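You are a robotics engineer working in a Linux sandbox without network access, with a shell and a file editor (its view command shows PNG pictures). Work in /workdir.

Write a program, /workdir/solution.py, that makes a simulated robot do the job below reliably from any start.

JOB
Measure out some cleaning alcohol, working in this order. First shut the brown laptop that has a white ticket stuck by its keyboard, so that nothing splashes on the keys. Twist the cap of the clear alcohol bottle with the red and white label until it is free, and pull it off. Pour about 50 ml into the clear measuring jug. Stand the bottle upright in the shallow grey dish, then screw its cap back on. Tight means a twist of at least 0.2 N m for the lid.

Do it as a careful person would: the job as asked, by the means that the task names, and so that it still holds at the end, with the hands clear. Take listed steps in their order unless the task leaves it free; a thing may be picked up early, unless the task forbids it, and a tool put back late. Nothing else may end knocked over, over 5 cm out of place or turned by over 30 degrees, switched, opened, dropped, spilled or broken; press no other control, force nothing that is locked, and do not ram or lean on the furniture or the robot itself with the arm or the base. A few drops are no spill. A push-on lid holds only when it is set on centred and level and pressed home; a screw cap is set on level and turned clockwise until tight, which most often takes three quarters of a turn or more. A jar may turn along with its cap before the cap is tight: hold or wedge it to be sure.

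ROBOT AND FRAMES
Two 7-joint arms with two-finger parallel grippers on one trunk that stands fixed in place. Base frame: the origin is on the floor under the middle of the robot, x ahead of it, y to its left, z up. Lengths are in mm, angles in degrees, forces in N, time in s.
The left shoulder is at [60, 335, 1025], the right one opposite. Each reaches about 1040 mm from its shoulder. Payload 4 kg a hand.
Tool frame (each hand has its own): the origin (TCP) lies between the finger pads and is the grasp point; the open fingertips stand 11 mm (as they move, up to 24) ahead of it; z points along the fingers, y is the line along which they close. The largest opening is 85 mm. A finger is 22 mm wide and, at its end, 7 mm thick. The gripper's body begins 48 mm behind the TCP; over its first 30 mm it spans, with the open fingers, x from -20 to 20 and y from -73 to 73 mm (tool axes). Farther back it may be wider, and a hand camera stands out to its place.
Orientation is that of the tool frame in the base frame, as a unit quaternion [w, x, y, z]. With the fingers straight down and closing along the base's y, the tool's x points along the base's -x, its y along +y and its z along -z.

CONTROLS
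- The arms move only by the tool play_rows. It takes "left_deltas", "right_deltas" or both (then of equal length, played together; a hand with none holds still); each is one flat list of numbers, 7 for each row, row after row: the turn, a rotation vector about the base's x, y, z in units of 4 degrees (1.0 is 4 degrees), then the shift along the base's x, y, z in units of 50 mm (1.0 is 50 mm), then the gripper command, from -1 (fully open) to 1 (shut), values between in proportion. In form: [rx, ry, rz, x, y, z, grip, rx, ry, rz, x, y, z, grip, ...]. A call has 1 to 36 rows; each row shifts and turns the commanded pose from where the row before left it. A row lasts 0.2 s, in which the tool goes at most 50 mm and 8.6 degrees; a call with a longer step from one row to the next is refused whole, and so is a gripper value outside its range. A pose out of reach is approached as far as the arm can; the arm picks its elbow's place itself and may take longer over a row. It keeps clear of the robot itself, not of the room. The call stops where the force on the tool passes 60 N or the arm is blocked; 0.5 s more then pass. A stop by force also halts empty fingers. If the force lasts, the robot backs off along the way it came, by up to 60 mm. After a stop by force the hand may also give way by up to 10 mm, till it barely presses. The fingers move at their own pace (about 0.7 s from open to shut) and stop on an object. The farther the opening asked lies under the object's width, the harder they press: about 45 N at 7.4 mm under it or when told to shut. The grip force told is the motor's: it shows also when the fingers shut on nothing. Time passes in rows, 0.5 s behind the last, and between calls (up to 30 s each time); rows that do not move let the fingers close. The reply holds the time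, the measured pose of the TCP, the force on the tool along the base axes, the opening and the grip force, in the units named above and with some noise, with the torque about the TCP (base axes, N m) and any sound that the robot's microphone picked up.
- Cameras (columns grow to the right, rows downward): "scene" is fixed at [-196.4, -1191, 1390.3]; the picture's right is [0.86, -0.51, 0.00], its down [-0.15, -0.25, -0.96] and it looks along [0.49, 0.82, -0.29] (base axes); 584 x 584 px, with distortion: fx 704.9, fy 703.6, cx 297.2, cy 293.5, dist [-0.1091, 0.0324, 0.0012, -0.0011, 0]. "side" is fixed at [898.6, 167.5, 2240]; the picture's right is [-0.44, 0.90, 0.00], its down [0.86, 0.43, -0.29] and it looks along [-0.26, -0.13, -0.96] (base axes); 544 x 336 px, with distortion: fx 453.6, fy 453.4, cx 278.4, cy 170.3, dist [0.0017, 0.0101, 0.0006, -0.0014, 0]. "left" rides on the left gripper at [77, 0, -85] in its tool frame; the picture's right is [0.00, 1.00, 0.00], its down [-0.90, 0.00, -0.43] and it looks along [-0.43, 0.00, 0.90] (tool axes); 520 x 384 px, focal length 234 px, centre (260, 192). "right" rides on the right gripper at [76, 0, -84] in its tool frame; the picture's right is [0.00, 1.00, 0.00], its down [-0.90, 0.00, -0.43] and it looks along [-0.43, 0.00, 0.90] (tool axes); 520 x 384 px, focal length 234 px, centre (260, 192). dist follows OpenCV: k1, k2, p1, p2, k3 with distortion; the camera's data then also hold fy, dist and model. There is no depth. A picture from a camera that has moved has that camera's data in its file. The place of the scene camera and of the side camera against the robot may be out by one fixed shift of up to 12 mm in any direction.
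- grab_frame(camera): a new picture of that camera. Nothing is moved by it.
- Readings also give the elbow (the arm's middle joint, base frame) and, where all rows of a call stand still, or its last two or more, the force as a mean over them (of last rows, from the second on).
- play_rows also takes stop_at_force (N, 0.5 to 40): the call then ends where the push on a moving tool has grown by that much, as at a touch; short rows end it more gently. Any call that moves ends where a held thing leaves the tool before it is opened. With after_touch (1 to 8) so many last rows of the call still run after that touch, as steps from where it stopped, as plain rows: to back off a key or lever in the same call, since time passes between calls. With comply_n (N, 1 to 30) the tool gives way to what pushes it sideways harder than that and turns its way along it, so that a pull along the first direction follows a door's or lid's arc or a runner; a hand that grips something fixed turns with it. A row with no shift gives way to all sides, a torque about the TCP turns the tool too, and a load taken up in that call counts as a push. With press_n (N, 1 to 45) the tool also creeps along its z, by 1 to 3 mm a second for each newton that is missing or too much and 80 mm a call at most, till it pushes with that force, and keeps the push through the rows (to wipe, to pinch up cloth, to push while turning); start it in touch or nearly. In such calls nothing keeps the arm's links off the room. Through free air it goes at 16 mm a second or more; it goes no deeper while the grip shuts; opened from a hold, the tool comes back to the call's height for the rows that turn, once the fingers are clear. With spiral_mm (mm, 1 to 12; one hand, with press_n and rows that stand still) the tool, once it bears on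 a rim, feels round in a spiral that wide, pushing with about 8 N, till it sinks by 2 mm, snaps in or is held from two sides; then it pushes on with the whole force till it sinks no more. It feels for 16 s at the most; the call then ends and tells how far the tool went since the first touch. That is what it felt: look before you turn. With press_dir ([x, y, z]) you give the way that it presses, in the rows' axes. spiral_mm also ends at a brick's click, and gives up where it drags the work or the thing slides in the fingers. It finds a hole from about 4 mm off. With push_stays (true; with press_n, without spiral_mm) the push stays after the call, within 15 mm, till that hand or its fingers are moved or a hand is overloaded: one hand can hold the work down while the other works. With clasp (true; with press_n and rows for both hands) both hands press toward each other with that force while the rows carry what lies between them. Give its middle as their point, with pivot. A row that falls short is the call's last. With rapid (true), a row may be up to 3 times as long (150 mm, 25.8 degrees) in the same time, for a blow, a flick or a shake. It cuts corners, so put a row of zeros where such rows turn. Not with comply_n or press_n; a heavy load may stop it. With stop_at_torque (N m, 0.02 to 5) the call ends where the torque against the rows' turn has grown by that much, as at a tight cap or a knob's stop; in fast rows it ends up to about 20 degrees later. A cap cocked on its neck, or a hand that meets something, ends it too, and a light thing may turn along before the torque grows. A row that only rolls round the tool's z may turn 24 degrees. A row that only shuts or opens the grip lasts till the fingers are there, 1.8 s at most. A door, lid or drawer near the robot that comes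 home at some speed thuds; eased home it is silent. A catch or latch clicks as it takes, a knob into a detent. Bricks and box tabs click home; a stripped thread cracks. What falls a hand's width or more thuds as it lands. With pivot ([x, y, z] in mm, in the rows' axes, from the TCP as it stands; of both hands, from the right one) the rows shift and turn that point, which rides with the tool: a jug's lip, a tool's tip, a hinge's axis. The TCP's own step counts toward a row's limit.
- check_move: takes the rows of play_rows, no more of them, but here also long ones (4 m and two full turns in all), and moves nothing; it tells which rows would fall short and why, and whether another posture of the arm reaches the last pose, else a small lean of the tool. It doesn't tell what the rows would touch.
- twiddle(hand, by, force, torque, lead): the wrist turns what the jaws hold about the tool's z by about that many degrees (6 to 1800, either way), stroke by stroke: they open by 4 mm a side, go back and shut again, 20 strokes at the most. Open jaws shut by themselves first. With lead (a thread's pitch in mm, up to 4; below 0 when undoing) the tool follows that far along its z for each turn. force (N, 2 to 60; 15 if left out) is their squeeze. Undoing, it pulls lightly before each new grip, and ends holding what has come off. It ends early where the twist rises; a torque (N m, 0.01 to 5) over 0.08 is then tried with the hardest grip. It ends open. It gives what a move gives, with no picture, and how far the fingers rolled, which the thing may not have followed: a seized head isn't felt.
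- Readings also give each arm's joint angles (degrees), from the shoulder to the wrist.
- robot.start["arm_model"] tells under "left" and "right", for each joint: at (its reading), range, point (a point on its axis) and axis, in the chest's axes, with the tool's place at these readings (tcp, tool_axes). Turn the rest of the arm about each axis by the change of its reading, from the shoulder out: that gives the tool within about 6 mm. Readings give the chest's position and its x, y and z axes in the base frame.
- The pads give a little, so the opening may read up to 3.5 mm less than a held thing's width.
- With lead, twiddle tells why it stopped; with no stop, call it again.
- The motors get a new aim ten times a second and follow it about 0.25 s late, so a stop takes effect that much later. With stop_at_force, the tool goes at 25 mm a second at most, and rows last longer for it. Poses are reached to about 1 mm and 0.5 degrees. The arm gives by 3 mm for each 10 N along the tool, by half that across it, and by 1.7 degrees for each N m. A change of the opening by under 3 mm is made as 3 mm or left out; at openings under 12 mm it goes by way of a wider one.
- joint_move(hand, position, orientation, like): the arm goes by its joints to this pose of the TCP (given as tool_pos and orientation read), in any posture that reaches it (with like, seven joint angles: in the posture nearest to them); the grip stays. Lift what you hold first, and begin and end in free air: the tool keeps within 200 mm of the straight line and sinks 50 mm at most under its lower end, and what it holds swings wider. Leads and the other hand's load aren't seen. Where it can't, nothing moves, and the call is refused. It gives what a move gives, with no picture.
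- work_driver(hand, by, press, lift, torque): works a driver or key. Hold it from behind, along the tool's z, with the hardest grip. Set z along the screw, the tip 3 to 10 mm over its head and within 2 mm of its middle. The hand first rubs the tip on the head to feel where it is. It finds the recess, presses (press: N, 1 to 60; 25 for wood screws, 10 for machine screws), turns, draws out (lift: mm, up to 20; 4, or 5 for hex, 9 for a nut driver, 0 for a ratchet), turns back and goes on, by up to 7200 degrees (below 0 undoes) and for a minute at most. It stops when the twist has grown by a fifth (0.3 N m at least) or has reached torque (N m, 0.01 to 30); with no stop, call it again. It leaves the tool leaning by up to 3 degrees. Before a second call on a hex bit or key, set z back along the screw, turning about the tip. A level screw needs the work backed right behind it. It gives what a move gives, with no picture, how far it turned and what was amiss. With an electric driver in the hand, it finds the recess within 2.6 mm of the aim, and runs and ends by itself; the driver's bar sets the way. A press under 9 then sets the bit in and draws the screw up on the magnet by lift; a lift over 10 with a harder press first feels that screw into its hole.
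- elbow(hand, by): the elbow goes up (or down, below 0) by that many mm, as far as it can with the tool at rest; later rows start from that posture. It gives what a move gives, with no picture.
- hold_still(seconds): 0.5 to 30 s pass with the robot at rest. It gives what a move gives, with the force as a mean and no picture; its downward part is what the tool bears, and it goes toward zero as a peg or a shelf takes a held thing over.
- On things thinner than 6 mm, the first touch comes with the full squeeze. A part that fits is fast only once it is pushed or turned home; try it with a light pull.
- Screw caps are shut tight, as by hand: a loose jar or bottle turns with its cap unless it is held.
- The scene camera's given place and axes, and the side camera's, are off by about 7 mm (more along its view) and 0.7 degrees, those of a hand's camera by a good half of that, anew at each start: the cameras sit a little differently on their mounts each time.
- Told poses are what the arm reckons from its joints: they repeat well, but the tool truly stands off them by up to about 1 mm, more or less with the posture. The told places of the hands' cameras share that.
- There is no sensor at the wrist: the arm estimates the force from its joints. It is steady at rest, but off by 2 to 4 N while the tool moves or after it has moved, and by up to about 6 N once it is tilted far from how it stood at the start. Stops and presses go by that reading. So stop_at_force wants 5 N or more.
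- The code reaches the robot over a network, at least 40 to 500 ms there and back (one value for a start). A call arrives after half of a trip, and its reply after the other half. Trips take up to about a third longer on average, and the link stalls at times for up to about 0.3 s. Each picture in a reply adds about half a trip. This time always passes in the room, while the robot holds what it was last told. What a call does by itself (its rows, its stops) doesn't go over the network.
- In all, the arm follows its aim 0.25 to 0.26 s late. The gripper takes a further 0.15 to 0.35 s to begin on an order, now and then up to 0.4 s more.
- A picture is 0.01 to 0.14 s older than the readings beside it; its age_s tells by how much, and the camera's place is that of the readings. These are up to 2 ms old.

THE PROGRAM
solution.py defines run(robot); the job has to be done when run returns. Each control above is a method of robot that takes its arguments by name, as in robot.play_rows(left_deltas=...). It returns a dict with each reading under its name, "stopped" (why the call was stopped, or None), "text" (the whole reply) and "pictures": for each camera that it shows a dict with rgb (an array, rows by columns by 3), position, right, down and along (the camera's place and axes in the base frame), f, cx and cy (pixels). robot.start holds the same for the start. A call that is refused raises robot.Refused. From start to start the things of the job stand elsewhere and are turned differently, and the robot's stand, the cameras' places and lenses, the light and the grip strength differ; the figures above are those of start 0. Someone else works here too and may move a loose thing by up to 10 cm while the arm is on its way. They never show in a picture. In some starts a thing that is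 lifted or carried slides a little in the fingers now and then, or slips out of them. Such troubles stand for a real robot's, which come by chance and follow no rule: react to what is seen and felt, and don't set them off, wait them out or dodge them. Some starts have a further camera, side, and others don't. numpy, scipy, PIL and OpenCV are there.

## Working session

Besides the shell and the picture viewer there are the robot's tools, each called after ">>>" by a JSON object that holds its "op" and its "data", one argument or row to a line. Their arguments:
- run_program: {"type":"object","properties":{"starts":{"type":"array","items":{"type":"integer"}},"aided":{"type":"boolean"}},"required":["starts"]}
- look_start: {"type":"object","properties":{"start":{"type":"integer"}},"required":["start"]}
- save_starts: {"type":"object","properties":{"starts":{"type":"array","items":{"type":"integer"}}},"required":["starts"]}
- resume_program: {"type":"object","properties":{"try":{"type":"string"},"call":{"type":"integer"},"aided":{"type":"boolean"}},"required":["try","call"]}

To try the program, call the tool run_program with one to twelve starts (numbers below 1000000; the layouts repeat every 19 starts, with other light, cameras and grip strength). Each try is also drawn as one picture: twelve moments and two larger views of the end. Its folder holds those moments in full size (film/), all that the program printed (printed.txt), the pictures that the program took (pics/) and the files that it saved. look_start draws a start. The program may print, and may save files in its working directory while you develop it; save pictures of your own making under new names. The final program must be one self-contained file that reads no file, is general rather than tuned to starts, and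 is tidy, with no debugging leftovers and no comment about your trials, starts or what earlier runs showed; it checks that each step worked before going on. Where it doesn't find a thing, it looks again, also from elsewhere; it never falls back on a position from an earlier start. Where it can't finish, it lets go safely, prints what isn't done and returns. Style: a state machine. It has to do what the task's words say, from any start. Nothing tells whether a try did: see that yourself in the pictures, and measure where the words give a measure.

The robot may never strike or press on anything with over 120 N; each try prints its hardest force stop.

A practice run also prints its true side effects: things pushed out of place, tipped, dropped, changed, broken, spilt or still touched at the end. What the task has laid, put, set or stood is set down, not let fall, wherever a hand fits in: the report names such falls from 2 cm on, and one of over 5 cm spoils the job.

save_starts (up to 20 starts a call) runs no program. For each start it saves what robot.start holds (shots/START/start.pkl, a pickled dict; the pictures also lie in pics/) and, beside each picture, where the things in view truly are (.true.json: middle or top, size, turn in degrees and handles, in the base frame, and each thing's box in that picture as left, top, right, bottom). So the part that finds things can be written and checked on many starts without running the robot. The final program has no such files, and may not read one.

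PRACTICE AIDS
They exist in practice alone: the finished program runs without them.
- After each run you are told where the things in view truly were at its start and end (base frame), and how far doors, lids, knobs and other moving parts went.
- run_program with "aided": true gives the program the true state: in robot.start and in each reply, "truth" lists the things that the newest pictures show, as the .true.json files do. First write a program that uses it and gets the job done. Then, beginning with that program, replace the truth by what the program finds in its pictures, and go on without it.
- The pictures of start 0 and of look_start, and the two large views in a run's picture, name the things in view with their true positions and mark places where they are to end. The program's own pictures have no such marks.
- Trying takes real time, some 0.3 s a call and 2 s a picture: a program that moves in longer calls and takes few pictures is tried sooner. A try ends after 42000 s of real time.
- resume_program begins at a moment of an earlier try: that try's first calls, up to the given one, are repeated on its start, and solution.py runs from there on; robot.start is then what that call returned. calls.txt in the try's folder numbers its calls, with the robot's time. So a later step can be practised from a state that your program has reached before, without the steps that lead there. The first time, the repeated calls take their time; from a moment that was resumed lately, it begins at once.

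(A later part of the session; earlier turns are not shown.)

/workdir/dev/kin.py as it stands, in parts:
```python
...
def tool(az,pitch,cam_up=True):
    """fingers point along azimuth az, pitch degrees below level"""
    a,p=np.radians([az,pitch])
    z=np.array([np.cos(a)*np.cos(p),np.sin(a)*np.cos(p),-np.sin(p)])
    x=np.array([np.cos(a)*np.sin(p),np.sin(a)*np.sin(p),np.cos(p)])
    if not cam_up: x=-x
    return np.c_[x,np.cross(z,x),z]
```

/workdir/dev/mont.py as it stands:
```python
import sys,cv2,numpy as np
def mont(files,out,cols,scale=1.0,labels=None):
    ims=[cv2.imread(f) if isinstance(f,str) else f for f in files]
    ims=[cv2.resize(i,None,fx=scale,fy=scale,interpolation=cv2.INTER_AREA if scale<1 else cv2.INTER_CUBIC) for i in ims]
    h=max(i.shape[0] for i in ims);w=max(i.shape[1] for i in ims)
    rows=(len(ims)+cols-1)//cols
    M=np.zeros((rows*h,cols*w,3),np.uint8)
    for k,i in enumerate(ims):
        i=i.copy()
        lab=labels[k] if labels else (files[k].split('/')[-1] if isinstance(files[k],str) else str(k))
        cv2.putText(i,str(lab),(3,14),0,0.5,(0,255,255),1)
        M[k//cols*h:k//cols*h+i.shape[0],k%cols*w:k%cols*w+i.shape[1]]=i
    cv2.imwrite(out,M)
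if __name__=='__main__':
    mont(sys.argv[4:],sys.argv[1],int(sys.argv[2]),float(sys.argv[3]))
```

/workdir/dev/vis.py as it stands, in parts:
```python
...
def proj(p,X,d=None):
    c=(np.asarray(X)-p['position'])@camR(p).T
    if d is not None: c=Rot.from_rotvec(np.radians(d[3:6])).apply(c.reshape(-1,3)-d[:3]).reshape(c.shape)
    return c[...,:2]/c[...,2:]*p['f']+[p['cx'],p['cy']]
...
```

View /workdir/view/a.png

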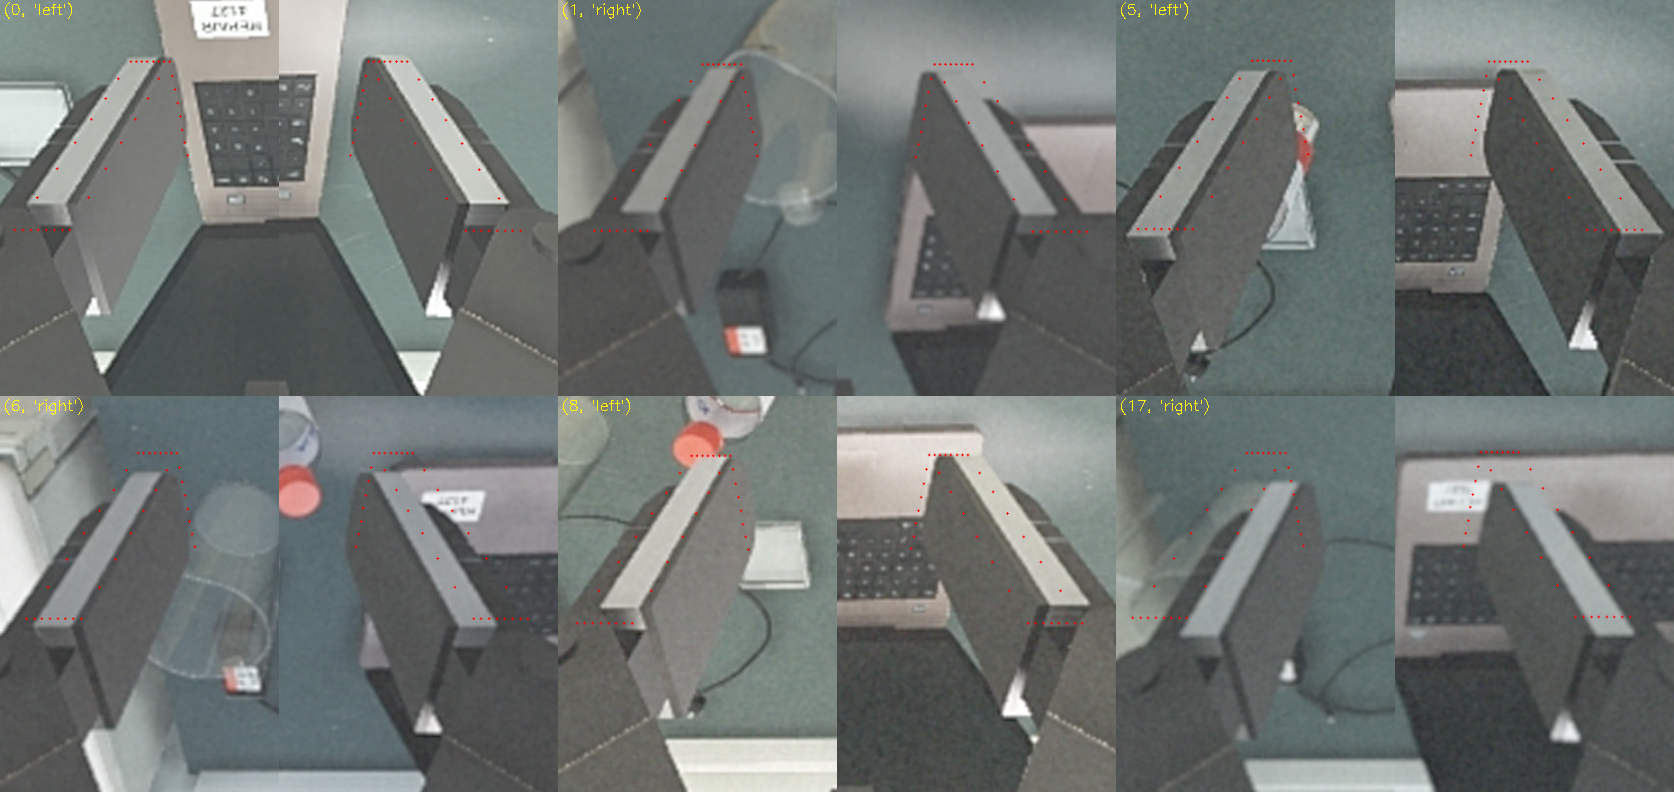

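```bash
cd /workdir; mkdir -p src; cat > src/a_geom.py <<'E'
import cv2
import numpy as np
from scipy.ndimage import map_coordinates
from scipy.optimize import least_squares
from scipy.spatial.transform import Rotation

UP = np.array([0.0, 0.0, 1.0])
HANDS = ("left", "right")


# ---------------------------------------------------------------- geometry

def unit(v):
    v = np.asarray(v, float)
    return v / np.linalg.norm(v, axis=-1, keepdims=True)


def turn(axis, degrees):
    x, y, z = unit(axis)
    k = np.array([[0, -z, y], [z, 0, -x], [-y, x, 0]])
    a = np.radians(degrees)
    return np.eye(3) + np.sin(a) * k + (1 - np.cos(a)) * k @ k


def rotvec(matrix):
    return Rotation.from_matrix(matrix).as_rotvec(degrees=True)


def from_rotvec(vector):
    return Rotation.from_rotvec(vector, degrees=True).as_matrix()


def heading(azimuth):
    a = np.radians(azimuth)
    return np.stack([np.cos(a), np.sin(a), 0 * a], -1)


def azimuth_of(v):
    return float(np.degrees(np.arctan2(v[1], v[0])))


def tool_axes(azimuth, pitch):
    """Tool frame with the fingers along azimuth, pitch below level, and the camera on top."""
    c, s = np.cos(np.radians(pitch)), np.sin(np.radians(pitch))
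    z = heading(azimuth) * c - UP * s
    x = heading(azimuth) * s + UP * c
    return np.column_stack([x, np.cross(z, x), z])


def pose_in(reply, hand):
    w, x, y, z = reply[hand + "_orientation"]
    return np.array(reply[hand + "_tool_pos"], float), Rotation.from_quat([x, y, z, w]).as_matrix()


def box(xs, ys, zs):
    return np.array([[x, y, z] for x in xs for y in ys for z in zs], float)


def line(a, b, n):
    """Points inside the segment a-b, each with its direction."""
    a, b = np.asarray(a, float), np.asarray(b, float)
    return a + np.outer((np.arange(n) + 0.5) / n, b - a), np.tile(unit(b - a), (n, 1))


def arc(centre, radius, first, last, n):
    """Points of a level circle between two azimuths, each with its direction."""
    a = first + (np.arange(n) + 0.5) / n * (last - first)
    return np.asarray(centre, float) + radius * heading(a), heading(a + 90 * np.sign(last - first))


def fingertip(opening):
    """How far the fingertips stand ahead of the TCP."""
    return float(np.interp(opening, [0, 30, 45, 60, 75, 85], [24, 22.8, 21, 18.3, 14.5, 11]))

E
cat > src/b_view.py <<'E'

# ---------------------------------------------------------------- pictures

class View:
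    """A hand camera's picture, with the camera's mount error taken out."""

    def __init__(self, picture, tool, opening, mount=np.zeros(3)):
        self.tool, self.opening = tool, opening
        u, _, vt = np.linalg.svd(np.array([picture["right"], picture["down"], picture["along"]]))
        self.axes = u @ vt
        self.eye = np.array(picture["position"]) + tool[1] @ mount
        self.f, self.centre = picture["f"], np.array([picture["cx"], picture["cy"]]) - 0.5
        self.rgb = cv2.GaussianBlur(picture["rgb"].astype(np.float32), (0, 0), 0.7)
        r, g, b = self.rgb.transpose(2, 0, 1)
        self.layers = {"light": np.log(self.rgb.mean(2) + 12),
                       "red": (r - (g + b) / 2) / (r + (g + b) / 2 + 24),
                       "blue": np.log(b + 12)}
        self.free = self._beside_fingers()

    def _beside_fingers(self):
        free = np.ones(self.rgb.shape[:2], np.uint8)
        gap, tip = self.opening / 2, fingertip(self.opening)
        parts = [box((-20, 24), (-42, 42), (-52, -70))]
        for side in (1, -1):
            pad = box((-12, 12), (gap - 1, gap + 9), (tip + 1, tip - 38))
            back = box((-12, 12), (gap + 8, gap + 15), (tip - 14, tip - 38))
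            link = np.vstack([box((-20, 20), (gap - 2, gap + 30), (tip - 38,)),
                              box((-20, 20), (8, 75), (-60,))])
            parts += [p * [1, side, 1] for p in (pad, back, link)]
        for part in parts:
            uv = self.project(part @ self.tool[1].T + self.tool[0])
            cv2.fillConvexPoly(free, cv2.convexHull(np.round(uv).astype(np.int32)), 0)
        free = cv2.erode(free, np.ones((7, 7), np.uint8), borderValue=0)
        return free.astype(np.float32)

    def project(self, points):
        c = (np.asarray(points, float) - self.eye) @ self.axes.T
        return c[..., :2] / np.maximum(c[..., 2:], 1.0) * self.f + self.centre

    def ray(self, uv):
        uv = (np.asarray(uv, float) - self.centre) / self.f
        return unit(np.concatenate([uv, np.ones_like(uv[..., :1])], -1) @ self.axes)

    def on_level(self, uv, z):
        d = self.ray(uv)
        return self.eye + d * ((z - self.eye[2]) / d[..., 2:])

    @staticmethod
    def sample(image, uv):
        return map_coordinates(image, [uv[..., 1], uv[..., 0]], order=1, mode="nearest")

    def sees(self, points):
        return self.sample(self.free, self.project(points)) > 0.5

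    def normals(self, points, tangents):
        """Image places of a curve's points, and unit vectors to the curve's right hand."""
        uv = self.project(points)
        t = self.project(points + 0.1 * tangents) - uv
        t /= np.linalg.norm(t, axis=-1, keepdims=True) + 1e-9
        return uv, np.stack([-t[..., 1], t[..., 0]], -1)

    def response(self, layer, kind, uv, normal):
        """How much of an edge is at uv: a rise or fall along the normal, either, or a thin line."""
        image = self.layers[layer]
        if kind == "line":
            a, b = (self.sample(image, uv + k * normal) for k in (2.2, -2.2))
            return self.sample(image, uv) - np.maximum(a, b)
        step = self.sample(image, uv + normal) - self.sample(image, uv - normal)
        return {"rise": step, "fall": -step, "step": np.abs(step)}[kind]


class Edge:
    """A curve of a thing's model and what it looks like in one view."""

    def __init__(self, view, curve, layer, kind, least=0.04, masked=True):
        self.view, (self.points, self.tangents) = view, curve
        self.layer, self.kind, self.least, self.masked = layer, kind, least, masked

    def visible(self):
        if self.masked:
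            return self.view.sees(self.points)
        uv = self.view.project(self.points)
        return np.all((uv > 2) & (uv < np.array(self.view.free.shape[::-1]) - 3), -1)

    def strength(self):
        uv, normal = self.view.normals(self.points, self.tangents)
        r = self.view.response(self.layer, self.kind, uv, normal)
        return np.clip(r / (3 * self.least), -0.3, 1) * self.visible()

    def match(self, reach):
        """The strongest such edge within reach pixels of each point: its place, normal, and if found."""
        uv, normal = self.view.normals(self.points, self.tangents)
        offsets = np.arange(-reach - 0.5, reach + 0.6, 0.5)
        r = self.view.response(self.layer, self.kind, uv[:, None] + offsets[:, None] * normal[:, None],
                               normal[:, None])
        peak = (r[:, 1:-1] >= r[:, :-2]) & (r[:, 1:-1] > r[:, 2:])
        merit = np.where(peak, r[:, 1:-1] * (1 - 0.4 * (offsets[1:-1] / reach) ** 2), 0)
        rows, k = np.arange(len(uv)), merit.argmax(1) + 1
        before, top, after = r[rows, k - 1], r[rows, k], r[rows, k + 1]
        shift = offsets[k] + 0.25 * np.clip((after - before) / (2 * top - before - after + 1e-9), -1, 1)
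        return uv + shift[:, None] * normal, normal, (merit.max(1) > self.least) & self.visible()


def edge_score(edges):
    return sum(e.strength().sum() for e in edges) / sum(len(e.points) for e in edges)


def fit_edges(model, guess, spread, reaches=(6, 4, 2.5, 2)):
    """Moves a model's parameters till its edges lie on the pictures'.

    Returns them, and for each edge the share of its visible points that found their match.
    """
    guess, spread = np.array(guess, float), np.array(spread, float)
    params = guess.copy()
    for reach in reaches:
        matches = [e.match(reach) for e in model(params)]

        def misses(p):
            return [((e.view.project(e.points) - uv) * n).sum(1)[ok]
                    for e, (uv, n, ok) in zip(model(p), matches)]

        params = least_squares(lambda p: np.concatenate(misses(p) + [0.3 * (p - guess) / spread]),
                               params, loss="cauchy", f_scale=max(0.6, reach / 4), x_scale=spread,
                               max_nfev=12).x
    shares = [np.sum(np.abs(m) < 1.2) / max(e.visible().sum(), 3) for e, m in zip(model(params), misses(params))]
    return params, np.array(shares)


PAD_STRIP = dict(x=11.0, inner=44.0, outer=50.0, front=11.0, back=-26.0)


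def mount_error(views):
    """The shift of a hand's camera (tool axes), from the light strips on the open fingers' pads."""
    s = PAD_STRIP

    def model(shift):
        edges = []
        for view in views:
            for side in (1, -1):
                ends = [(s["inner"], s["front"]), (s["inner"], s["back"]), (s["outer"], s["back"]),
                        (s["outer"], s["front"] - 18), (s["outer"], s["front"])]
                p = [view.tool[1] @ (np.array([s["x"], side * y, z]) - shift) + view.tool[0] for y, z in ends]
                inward = "fall" if side > 0 else "rise"
                edges += [Edge(view, line(p[0], p[1], 14), "light", inward, 0.1, False),
                          Edge(view, line(p[1], p[2], 6), "light", inward, 0.06, False),
                          Edge(view, line(p[2], p[3], 8), "light", inward, 0.1, False),
                          Edge(view, line(p[4], p[0], 5), "light", "step", 0.06, False)]
        return edges

    edges = model(np.zeros(3))
    steps = np.arange(-9, 9.1, 0.75)
    shifts = box(steps, steps, steps)
    score = np.zeros(len(shifts))
    for e in edges:
        points = e.points[None] - (shifts @ e.view.tool[1].T)[:, None]
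        score += Edge(e.view, (points, e.tangents), e.layer, e.kind, e.least, False).strength().sum(1)
    shift, shares = fit_edges(model, shifts[score.argmax()], (2, 2, 2), (2.5, 2))
    return shift if shares.mean() > 0.5 else None

E
cat > dev/t.py <<'E'
import sys,glob,json,pickle,os,time
sys.path.insert(0,'/workdir/dev')
for _f in sorted(glob.glob('/workdir/src/*.py')): exec(compile(open(_f).read(),_f,'exec'))
from mont import mont
np.set_printoptions(precision=2,suppress=True,linewidth=170)
def load(f): return pickle.load(open(f,'rb'))
def truth(s):
    th={}
    for f in glob.glob(f'/workdir/shots/{s}/pics/*.true.json'):
        for t in json.load(open(f))['things']: th[t['name']]=t
    return th
def sview(s,h,mount=np.zeros(3)):
    st=load(f'/workdir/shots/{s}/start.pkl'); return View(st['pictures'][h],pose_in(st,h),st[h+'_grip_width'],mount)
def pview(f,h,mount=np.zeros(3)):
    d=load(f); return View(d['pic'],pose_in(d['last'],h),d['last'][h+'_grip_width'],mount)
def show(v,edges=(),k=2,gamma=1,pts=None,mask=False):
    im=(255*(np.clip(v.rgb,0,255)/255)**gamma).astype(np.uint8)[...,::-1]
    if mask: im=im.copy(); im[v.free<.5]//=2; im[...,0][v.free<.5]+=90
    im=cv2.resize(im,None,fx=k,fy=k,interpolation=cv2.INTER_CUBIC)
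    P=[e.points for e in edges if e.view is v]+([pts] if pts is not None else [])
    for p in P:
        for u,w in v.project(p).reshape(-1,2):
            if abs(u)<3000 and abs(w)<3000: cv2.circle(im,(int((u+.5)*k),int((w+.5)*k)),1,(0,255,0),-1)
    return im
E
python3 - <<'E'
exec(open('/workdir/dev/t.py').read())
M=[];E0=[];E1=[]
for s in range(19):
    th=truth(s)
    for h in HANDS:
        v=sview(s,h); t=time.time(); m=mount_error([v])
        if m is None: print(s,h,'none'); continue
        M.append(m)
        c=np.array(th['lid']['centre'])+[0,0,8]
        out=[]
        for vv in (v,sview(s,h,m)):
            uv=vv.project(c)
            def model(p): return [Edge(vv,arc(c+[p[0],p[1],0],14.5,azimuth_of(c-vv.eye)-100,azimuth_of(c-vv.eye)+100,24),'red','step',0.06)]
            if vv.sees(c[None])[0]:
                p,sh=fit_edges(model,(0,0),(5,5),(5,3,2)); out.append(p)
        if len(out)==2: E0.append(out[0]);E1.append(out[1])
M=np.array(M);print(M.mean(0),M.std(0),np.linalg.norm(M,axis=1).round(1),time.time()-t)
print(np.mean(E0,0),np.std(E0,0),np.mean(E1,0),np.std(E1,0))
mont([show(sview(s,'right',mount_error([sview(s,'right')])),k=1,mask=True) for s in (5,17)],'/workdir/view/a.png',2)
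E
```

```text
4 left none
5 left none
9 left none
13 right none
[ 1.15 -0.   -1.08] [3.65 2.63 3.4 ] [ 2.7 11.3  6.5  6.   5.8  5.4  4.7  4.3  4.6  4.9 11.2  4.7  9.2  3.3  2.6  1.9  3.6  2.   4.8  2.2  4.5  5.   3.   9.7  6.8  3.6  6.7  5.5  4.8  6.6  8.4  7.5  4.4
  3.2] 0.25689101219177246
[ 1.81 -0.82] [5.02 3.65] [1.63 0.14] [3.16 2.27]
```

View /workdir/view/a.png

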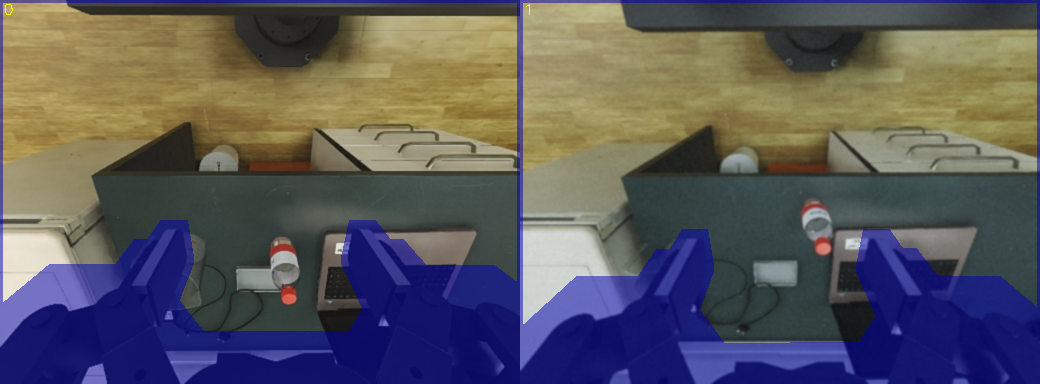

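```bash
cd /workdir; python3 - <<'E'
exec(open('/workdir/dev/t.py').read())
def mk(view):
    def model(q):
        shift=q[:3]; s=dict(x=11,inner=44,outer=q[3],front=11,back=q[4]); edges=[]
        for side in (1,-1):
                ends = [(s["inner"], s["front"]), (s["inner"], s["back"]), (s["outer"], s["back"]),
                        (s["outer"], s["front"] - 18), (s["outer"], s["front"])]
                p = [view.tool[1] @ (np.array([s["x"], side * y, z]) - shift) + view.tool[0] for y, z in ends]
                inward = "fall" if side > 0 else "rise"
                edges += [Edge(view, line(p[0], p[1], 14), "light", inward, 0.1, False),
                          Edge(view, line(p[1], p[2], 6), "light", inward, 0.06, False),
                          Edge(view, line(p[2], p[3], 8), "light", inward, 0.1, False),
                          Edge(view, line(p[4], p[0], 5), "light", "step", 0.06, False)]
        return edges
    return model
Q=[];ims=[]
for s in range(19):
    for h in HANDS:
        v=sview(s,h); m=mount_error([v]); m0=m
        if m is None: m=np.zeros(3)
        q,sh=fit_edges(mk(v),[*m,50,-26],(3,3,3,1,2),(5,3,2))
        if sh.mean()>.8: Q.append(q)
        if s in(4,5,9,13,0,1): print(s,h,m0,q,sh); im=show(v,mk(v)(q),3,.6); ims.append(np.hstack([im[620:1060,330:640],im[620:1060,940:1250]]))
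Q=np.array(Q); print(len(Q),Q.mean(0),Q.std(0))
mont(ims,'view/a.png',4,0.6)
E
```

```text
0 left [-1.13 -0.24 -2.39] [ -1.31  -0.25   1.03  49.35 -22.76] [1.  1.  1.  0.8 1.  1.  1.  1. ]
0 right [ 9.49 -2.47 -5.52] [  9.21  -2.52  -2.35  49.48 -22.93] [1. 1. 1. 1. 1. 1. 1. 1.]
1 left [ 0.98 -5.99 -2.47] [  0.77  -5.99   0.99  49.35 -22.73] [1.  1.  1.  0.8 1.  1.  1.  1. ]
1 right [ 3.2  -0.07 -5.08] [  2.98  -0.07  -2.57  49.58 -23.72] [1. 1. 1. 0. 1. 1. 1. 1.]
4 left None [ -0.36  -2.27  -3.78  49.27 -31.52] [0.86 0.17 1.   1.   0.79 0.   1.   1.  ]
4 right [-0.51  3.09  3.32] [ -0.7    3.09   7.35  49.5  -22.14] [1.  1.  1.  0.8 1.  1.  1.  0.2]
5 left None [ -2.49  -0.8    6.49  49.26 -23.2 ] [1.   1.   1.   0.8  1.   0.83 1.   0.8 ]
5 right [-0.76 -4.81 -0.75] [ -0.87  -4.84   2.2   49.19 -23.21] [1.  1.  1.  0.8 1.  1.  1.  0.8]
9 left None [ -0.53   2.37   0.69  49.58 -26.3 ] [0.   0.17 0.   0.   0.86 0.   1.   0.  ]
9 right [-1.02 -3.32  0.9 ] [ -1.2   -3.36   4.56  49.54 -22.51] [1.  1.  1.  0.  1.  1.  1.  0.8]
13 left [ 7.7  -2.5  -5.33] [  7.48  -2.58  -1.65  49.31 -22.5 ] [1.   1.   1.   0.8  1.   0.17 1.   0.8 ]
13 right None [  0.16  -1.12   2.35  49.28 -23.45] [1.   0.83 1.   0.4  1.   1.   1.   1.  ]
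30 [  0.82  -0.31   2.1   49.46 -23.26] [3.74 2.67 3.29 0.15 0.44]
```

View /workdir/view/a.png

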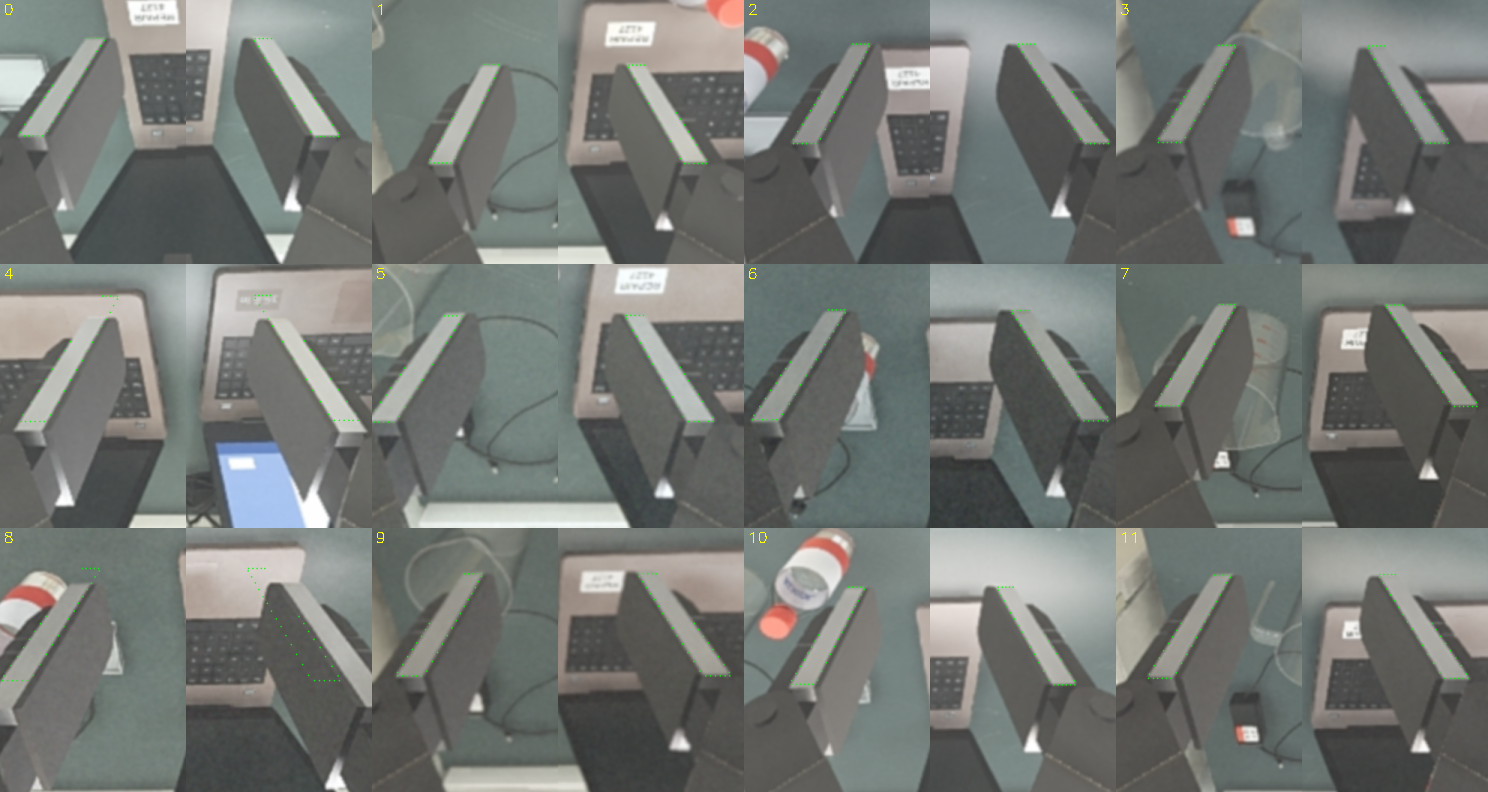

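```bash
cd /workdir; sed -i 's/^PAD_STRIP = .*/PAD_STRIP = dict(x=10.5, inner=44.0, outer=49.45, front=9.5, back=-24.8)/; s/steps = np.arange(-9, 9.1, 0.75)/steps = np.arange(-12, 12.1, 0.8)/' src/b_view.py; python3 - <<'E'
exec(open('/workdir/dev/t.py').read())
M=[]
for s in range(19):
    for h in HANDS:
        m=mount_error([sview(s,h)])
        if m is None: print(s,h,'none')
        else: M.append(m)
print(np.mean(M,0),np.std(M,0))
ml=mount_error([sview(4,'left')]); print(ml,mount_error([pview('runs/003_start4/l_pre.pkl','left')]),mount_error([pview('runs/003_start4/l_at.pkl','left')]))
mr=mount_error([sview(4,'right')]); print(mr,mount_error([pview('runs/004_start4/r_pre.pkl','right')]))
V=[pview('runs/003_start4/l_pre.pkl','left',ml),pview('runs/003_start4/l_at.pkl','left',ml),pview('runs/004_start4/r_pre.pkl','right',mr),pview('runs/004_start4/r_at.pkl','right',mr)]
names='x y capr captop capbot ringr ringtop ringbot labr labtop band labbot'.split()
def model(p):
    x,y,capr,captop,capbot,ringr,ringtop,ringbot,labr,labtop,band,labbot=p; E=[]
    for i,v in enumerate(V):
        c=lambda z:np.array([x,y,760+z]); a=azimuth_of(v.eye-c(0))
        if i>=2: E+=[Edge(v,arc(c(captop-.5),capr,0,360,24),'red','step',.08)]; continue
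        D=np.linalg.norm((v.eye-c(0))[:2]); t=np.degrees(np.arccos(capr/D)); t2=np.degrees(np.arccos(labr/D))
        if i==0: E+=[Edge(v,arc(c(captop),capr-.5,a+120,a+240,10),'red','step',.08),Edge(v,arc(c(labbot),labr,a-50,a+50,14),'red','step',.08)]
        E+=[Edge(v,arc(c(capbot),capr,a-35,a+35,10),'red','step',.08),Edge(v,arc(c(ringbot),ringr,a-70,a+70,16),'red','step',.08),
            Edge(v,arc(c(labtop),labr,a+110,a+250,20),'light','step',.08),Edge(v,arc(c(labtop),labr,a-50,a+50,14),'light','step',.08,False),Edge(v,arc(c(band),labr,a-40,a+40,14),'red','step',.08,False)]
        for sg in(1,-1):
            E+=[Edge(v,line(c(capbot+2)+capr*heading(a+sg*t),c(captop-2)+capr*heading(a+sg*t),6),'red','step',.08)]
            E+=[Edge(v,arc(c(ringtop),ringr,a+sg*85,a+sg*105,4),'red','step',.08)]
            if i==0: E+=[Edge(v,line(c(labbot+2)+labr*heading(a+sg*t2),c(band-2)+labr*heading(a+sg*t2),6),'red','step',.08),Edge(v,line(c(band+2)+labr*heading(a+sg*t2),c(labtop-2)+labr*heading(a+sg*t2),8),'light','step',.08)]
    return E
p,sh=fit_edges(model,[562,-100,15,171,155,15.5,151,150,32.2,103,61,35],[3]*12,(12,8,5,3,2))
print(dict(zip(names,p.round(2))),sh)
mont([show(V[0],model(p),4)[100:1100,800:1300],show(V[1],model(p),2.6)[:,400:1000],show(V[3],model(p),4)[700:1300,750:1300]],'view/a.png',3,.9)
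E
```

```text
[ 0.14 -0.14  0.77] [3.6  2.53 3.8 ]
[-0.72 -2.29  5.36] [-0.74 -1.91  6.18] [-0.73 -1.62  5.97]
[-1.22  3.08  4.71] [-2.1   1.56  3.61]
{'x': np.float64(561.96), 'y': np.float64(-100.8), 'capr': np.float64(14.97), 'captop': np.float64(166.89), 'capbot': np.float64(155.05), 'ringr': np.float64(15.02), 'ringtop': np.float64(151.71), 'ringbot': np.float64(150.07), 'labr': np.float64(31.96), 'labtop': np.float64(103.08), 'band': np.float64(62.01), 'labbot': np.float64(36.59)} [0.8  1.   1.   0.   0.45 1.   1.   1.   0.75 0.83 1.   1.   1.   0.17 0.12 1.   1.   0.75 0.79 0.86 0.5  0.   1.   0.75 0.5  0.12]
```

View /workdir/view/a.png

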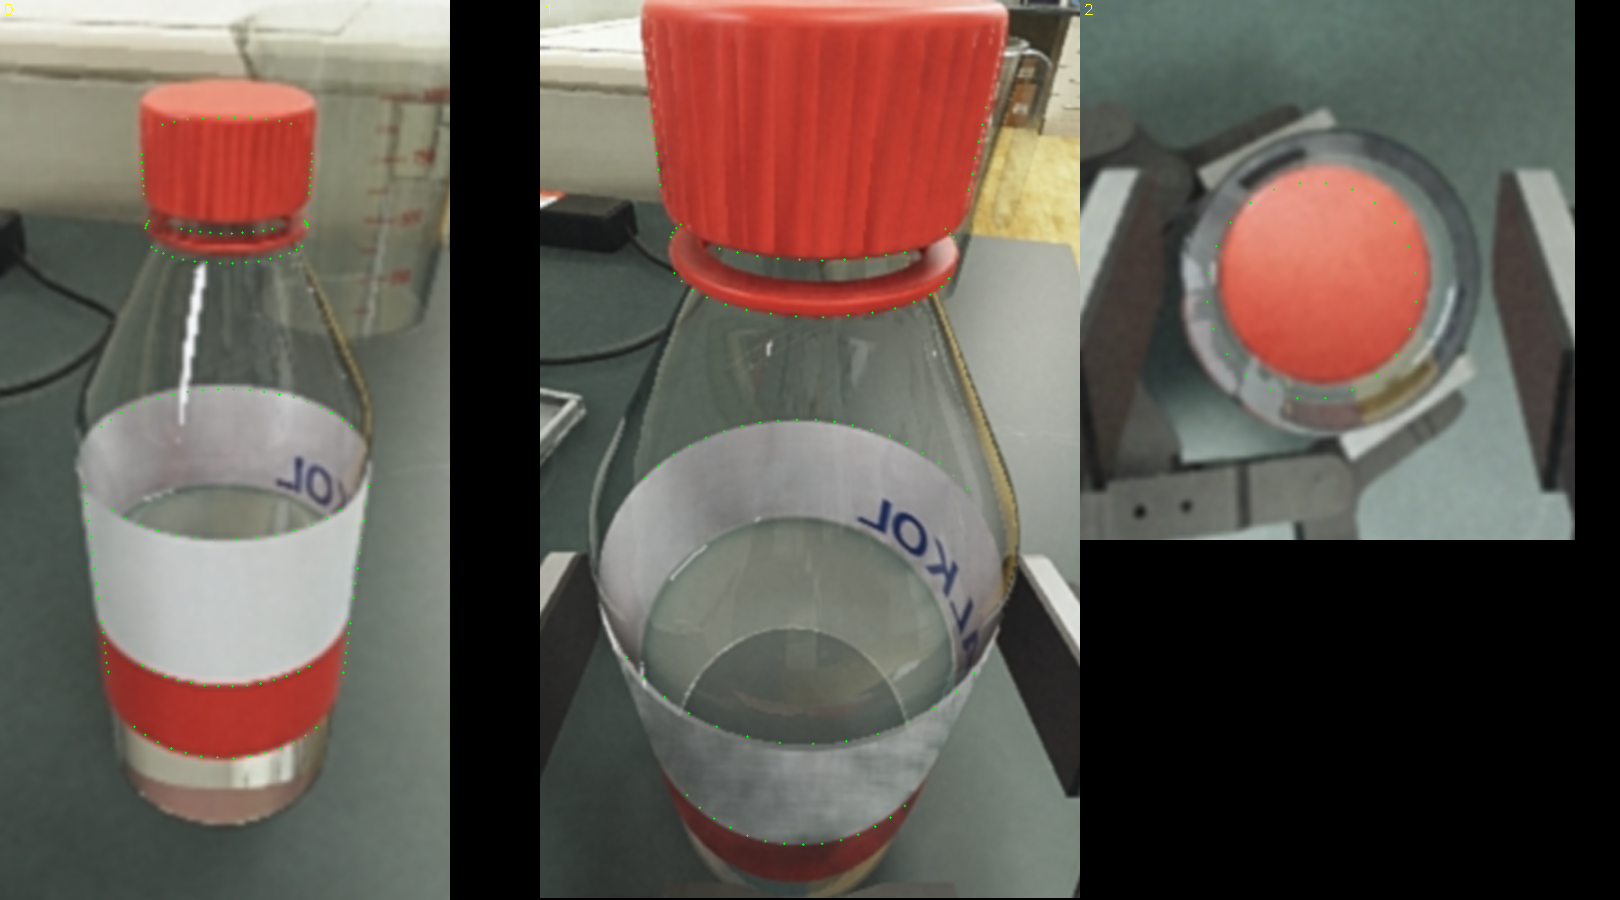

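```bash
cd /workdir; python3 - <<'E'
exec(open('/workdir/dev/t.py').read())
for h,fs in (('left',sorted(glob.glob('runs/00[347]_start4/l_*.pkl'))[:14]),('right',sorted(glob.glob('runs/00[467]_start4/r_*.pkl'))[:8])):
    v=sview(4,h); print(h,'start',(v.eye-v.tool[0])@v.tool[1], rotvec(v.axes@v.tool[1]))
    for f in fs:
        v=pview(f,h); print(f[5:],(v.eye-v.tool[0])@v.tool[1], rotvec(v.axes@v.tool[1]),load(f)['pic']['age_s'])
E
```

```text
left start [ 76.83   0.62 -84.65] [ 19.96  19.98 -88.51]
003_start4/l_at.pkl [ 76.92  -0.14 -85.27] [ 20.02  20.05 -88.41] 0.024
003_start4/l_grip.pkl [ 76.76  -0.26 -85.01] [ 20.03  19.85 -88.5 ] 0.029
003_start4/l_pre.pkl [ 76.92  -0.03 -85.3 ] [ 20.15  19.92 -88.47] 0.049
004_start4/l_at.pkl [ 76.66  -0.25 -84.86] [ 20.05  19.91 -88.47] 0.024
004_start4/l_end.pkl [ 76.56  -0.2  -85.28] [ 20.04  19.98 -88.43] 0.034
004_start4/l_t0.pkl [ 76.73  -0.51 -84.94] [ 19.95  19.87 -88.48] 0.039
004_start4/l_t1.pkl [ 77.28   0.02 -85.18] [ 20.09  19.93 -88.49] 0.024
004_start4/l_t2.pkl [ 76.91  -0.09 -84.96] [ 19.99  19.94 -88.43] 0.025
004_start4/l_t3.pkl [ 76.35  -0.16 -85.06] [ 20.14  20.05 -88.38] 0.029
007_start4/l_0.pkl [ 76.35  -0.03 -84.95] [ 20.06  19.92 -88.42] 0.04
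007_start4/l_84_0.pkl [ 76.58   0.02 -84.74] [ 19.89  19.97 -88.45] 0.028
007_start4/l_84_1.pkl [ 76.58   0.02 -84.74] [ 19.9   19.97 -88.44] 0.047
007_start4/l_84_2.pkl [ 76.64   0.03 -84.81] [ 19.9   19.97 -88.45] 0.027
007_start4/l_87_0.pkl [ 75.7    0.03 -84.98] [ 19.99  19.9  -88.38] 0.037
right start [ 76.7  -1.  -85.7] [ 20.02  19.99 -88.45]
004_start4/r_at.pkl [ 77.18   1.18 -84.75] [ 20.    19.87 -88.5 ] 0.036
004_start4/r_end.pkl [ 76.21   0.3  -85.6 ] [ 20.02  19.8  -88.52] 0.039
004_start4/r_pre.pkl [ 77.62   0.49 -84.57] [ 20.1   19.99 -88.46] 0.032
006_start4/r_0.pkl [ 77.09   1.04 -85.12] [ 19.9   19.88 -88.46] 0.032
006_start4/r_40.pkl [ 77.16   1.04 -85.19] [ 19.9   19.88 -88.44] 0.019
006_start4/r_60.pkl [ 77.25   0.98 -85.1 ] [ 19.9   19.88 -88.45] 0.042
006_start4/r_66.pkl [ 77.13   1.16 -85.08] [ 19.9   19.88 -88.45] 0.045
006_start4/r_70.pkl [ 77.19   0.94 -85.16] [ 19.9   19.88 -88.45] 0.019
```

```bash
cd /workdir; python3 - <<'E'
s=open('src/b_view.py').read()
old=s[s.index('class View:'):s.index('        self.f, self.centre')]
new='''def told_mount(picture, tool):
    """Place and axes of a hand's camera in its tool frame, as the robot tells them."""
    u, _, vt = np.linalg.svd(np.array([picture["right"], picture["down"], picture["along"]]))
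    return (np.array(picture["position"]) - tool[0]) @ tool[1], u @ vt @ tool[1]


class View:
    """A hand camera's picture, placed by the tool's pose and the camera's mount."""

    def __init__(self, picture, tool, opening, mount):
        self.tool, self.opening = tool, opening
        self.eye, self.axes = tool[0] + tool[1] @ mount[0], mount[1] @ tool[1].T
'''
s=s.replace(old,new)
open('src/b_view.py','w').write(s)
s=open('dev/t.py').read()
old=s[s.index('def sview'):s.index('def show')]
new='''_M={}
def mount_of(s,h):
    if (s,h) not in _M:
        st=load(f'/workdir/shots/{s}/start.pkl'); m=told_mount(st['pictures'][h],pose_in(st,h))
        e=mount_error([View(st['pictures'][h],pose_in(st,h),85,m)]); _M[s,h]=(m[0]+e,m[1])
    return _M[s,h]
def sview(s,h):
    st=load(f'/workdir/shots/{s}/start.pkl'); return View(st['pictures'][h],pose_in(st,h),st[h+'_grip_width'],mount_of(s,h))
def pview(f,h,s):
    d=load(f); return View(d['pic'],pose_in(d['last'],h),d['last'][h+'_grip_width'],mount_of(s,h))
'''
open('dev/t.py','w').write(s.replace(old,new))
E
python3 - <<'E'
exec(open('/workdir/dev/t.py').read())
V=[pview('runs/003_start4/l_pre.pkl','left',4),pview('runs/003_start4/l_at.pkl','left',4),pview('runs/004_start4/l_end.pkl','left',4),pview('runs/007_start4/l_done90.pkl','left',4)]
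names='capr captop capbot ringr ringtop ringbot labtop band labbot'.split()
def model(p):
    capr,captop,capbot,ringr,ringtop,ringbot,labtop,band,labbot=p[:9]; E=[]; labr=32.2
    for i,v in enumerate(V):
        o=p[9+3*i:12+3*i]; c=lambda z:o+[0,0,z]; a=azimuth_of(v.eye-c(0))
        D=np.linalg.norm((v.eye-c(0))[:2]); t=np.degrees(np.arccos(capr/D)); t2=np.degrees(np.arccos(labr/D))
        if i==0: E+=[Edge(v,arc(c(captop),capr-.5,a+120,a+240,10),'red','fall',.08),Edge(v,arc(c(labbot),labr,a-50,a+50,14),'red','fall',.08)]
        E+=[Edge(v,arc(c(ringbot),ringr,a-70,a+70,16),'red','fall',.08),
            Edge(v,arc(c(labtop),labr,a+110,a+250,20),'light','step',.08),Edge(v,arc(c(labtop),labr,a-50,a+50,14),'light','step',.08,False),Edge(v,arc(c(band),labr,a-40,a+40,14),'red','rise',.08,False)]
        if i<2: E+=[Edge(v,arc(c(capbot),capr,a-35,a+35,10),'red','fall',.08)]
        if i==3: E+=[Edge(v,arc(c(band),labr,a+130,a+230,14),'red','fall',.08,False)]
        for sg in(1,-1):
            k='fall' if sg>0 else 'rise'
            if i<2: E+=[Edge(v,line(c(capbot+2)+capr*heading(a+sg*t),c(captop-2)+capr*heading(a+sg*t),6),'red',k,.08)]
            E+=[Edge(v,arc(c(ringtop),ringr,a+sg*95-12,a+sg*95+12,4),'red','fall',.08)]
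            if i==0: E+=[Edge(v,line(c(labbot+2)+labr*heading(a+sg*t2),c(band-2)+labr*heading(a+sg*t2),6),'red',k,.08),Edge(v,line(c(band+2)+labr*heading(a+sg*t2),c(labtop-2)+labr*heading(a+sg*t2),8),'light',k,.08)]
    return E
p,sh=fit_edges(model,[15,171,155,15.2,151.7,150,103,62,36.5]+[562,-100,760]*2+[*(V[2].tool[0]-[0,0,78]),*(V[3].tool[0]-[0,0,78])],[3,.3]+[3]*19,(12,8,5,3,2,2))
print(dict(zip(names,p.round(2).tolist())),p[9:].reshape(-1,3),sh)
for i in (1,2,3): print(p[9+3*i:12+3*i]-V[i].tool[0])
mont([show(V[0],model(p),4)[100:1100,800:1300],show(V[2],model(p),2.6)[:,400:1000],show(V[3],model(p),2.6)[:,400:1000]],'view/a.png',3,.8)
E
```

```text
{'capr': 15.23, 'captop': 170.54, 'capbot': 160.46, 'ringr': 15.06, 'ringtop': 157.62, 'ringbot': 155.3, 'labtop': 108.4, 'band': 68.44, 'labbot': 43.46} [[ 561.97  -99.01  756.74]
 [ 561.16 -101.84  754.48]
 [ 563.18 -103.5   762.81]
 [ 586.56 -434.01  907.99]] [0.7  1.   0.88 0.95 1.   1.   1.   1.   0.75 0.5  1.   0.   0.   0.83 1.   1.   0.55 0.79 0.5  1.   0.83 0.   1.   0.5  0.56 0.75 0.93 0.79 0.   0.   1.   0.25 0.29
 0.57 0.29 1.   0.25]
[ -0.34  -2.14 -83.62]
[ -0.12  -2.5  -83.49]
[ -0.34  -1.71 -88.01]
```

View /workdir/view/a.png

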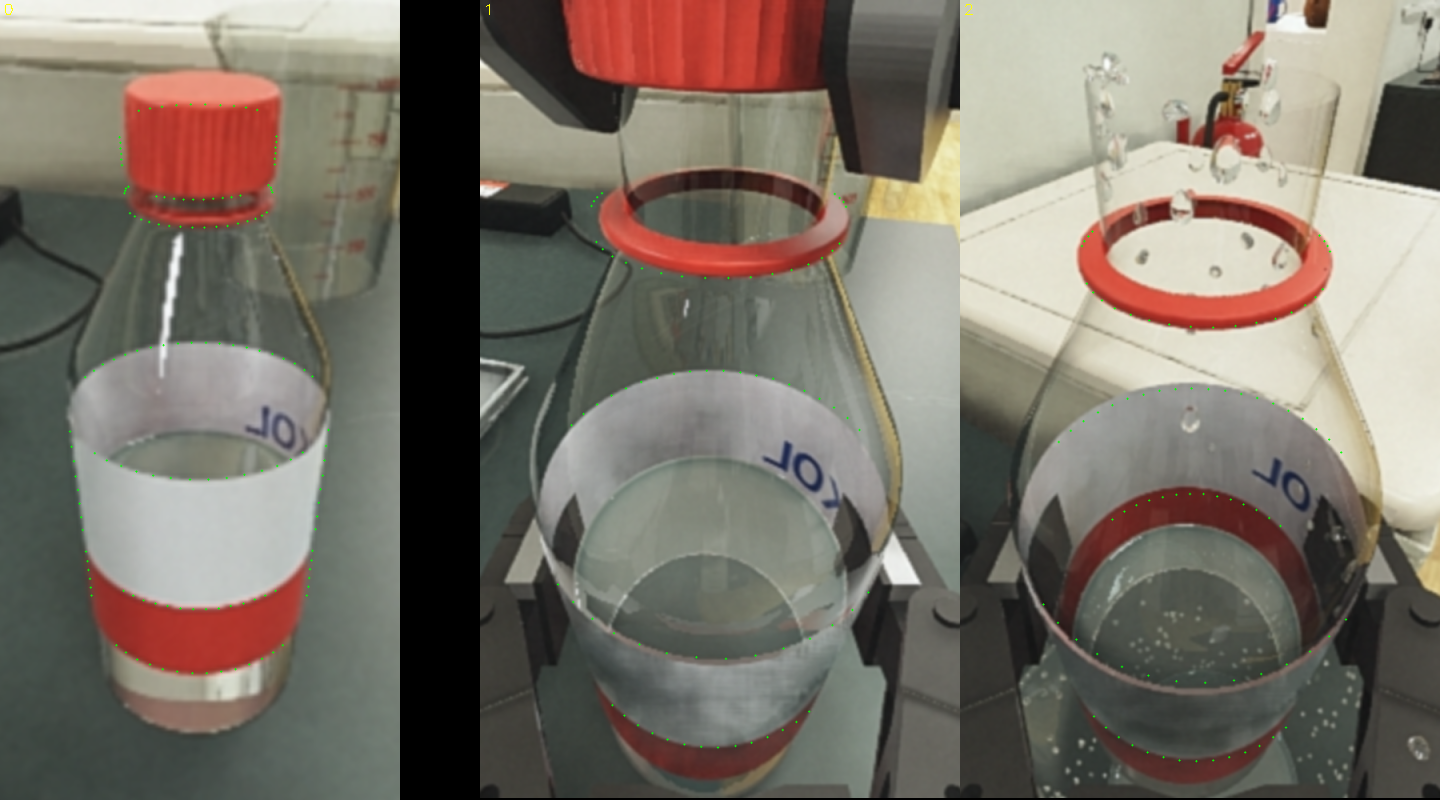

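```bash
cd /workdir; cat >> dev/t.py <<'E'
def sproj(p,X):
    c=(np.asarray(X,float)-p['position'])@np.array([p['right'],p['down'],p['along']]).T
    K=np.array([[p['f'],0,p['cx']],[0,p['fy'],p['cy']],[0,0,1]])
    return cv2.projectPoints(c.reshape(-1,1,3),np.zeros(3),np.zeros(3),K,np.array(p['dist'],float))[0].reshape(-1,2)
E
python3 - <<'E'
exec(open('/workdir/dev/t.py').read())
ims=[]
for s,h in [(2,'left'),(12,'right'),(7,'right')]:
    st=load(f'shots/{s}/start.pkl'); p=st['pictures']['scene']; t,R=pose_in(st,h)
    c=sproj(p,[t-R[:,2]*90])[0]; print(s,((p['position']-t)@R).round(), c)
    k=4 if s!=7 else 3; im=cv2.resize(p['rgb'][...,::-1],None,fx=k,fy=k,interpolation=cv2.INTER_CUBIC); im=(255*(im/255.)**.6).astype(np.uint8)
    for x in range(-80,121,20):
        for z in range(-220,21,20):
            u,v=sproj(p,[t+R@[x,0,z]])[0]; cv2.circle(im,(int(u*k),int(v*k)),2 if x%100 or z%100 else 5,(0,0,255) if x else (0,255,0),-1)
    im=cv2.copyMakeBorder(im,500,500,500,500,0); u,v=int(c[0]*k)+500,int(c[1]*k)+500
    ims.append(im[v-380:v+380,u-300:u+300])
mont(ims,'view/a.png',3,1)
E
```

```text
2 [ 459.  805. -144.] [320.83 178.28]
12 [ 303. -542.  -21.] [321.1  50.6]
7 [ 276. -537.  -10.] [183.02  74.26]
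```

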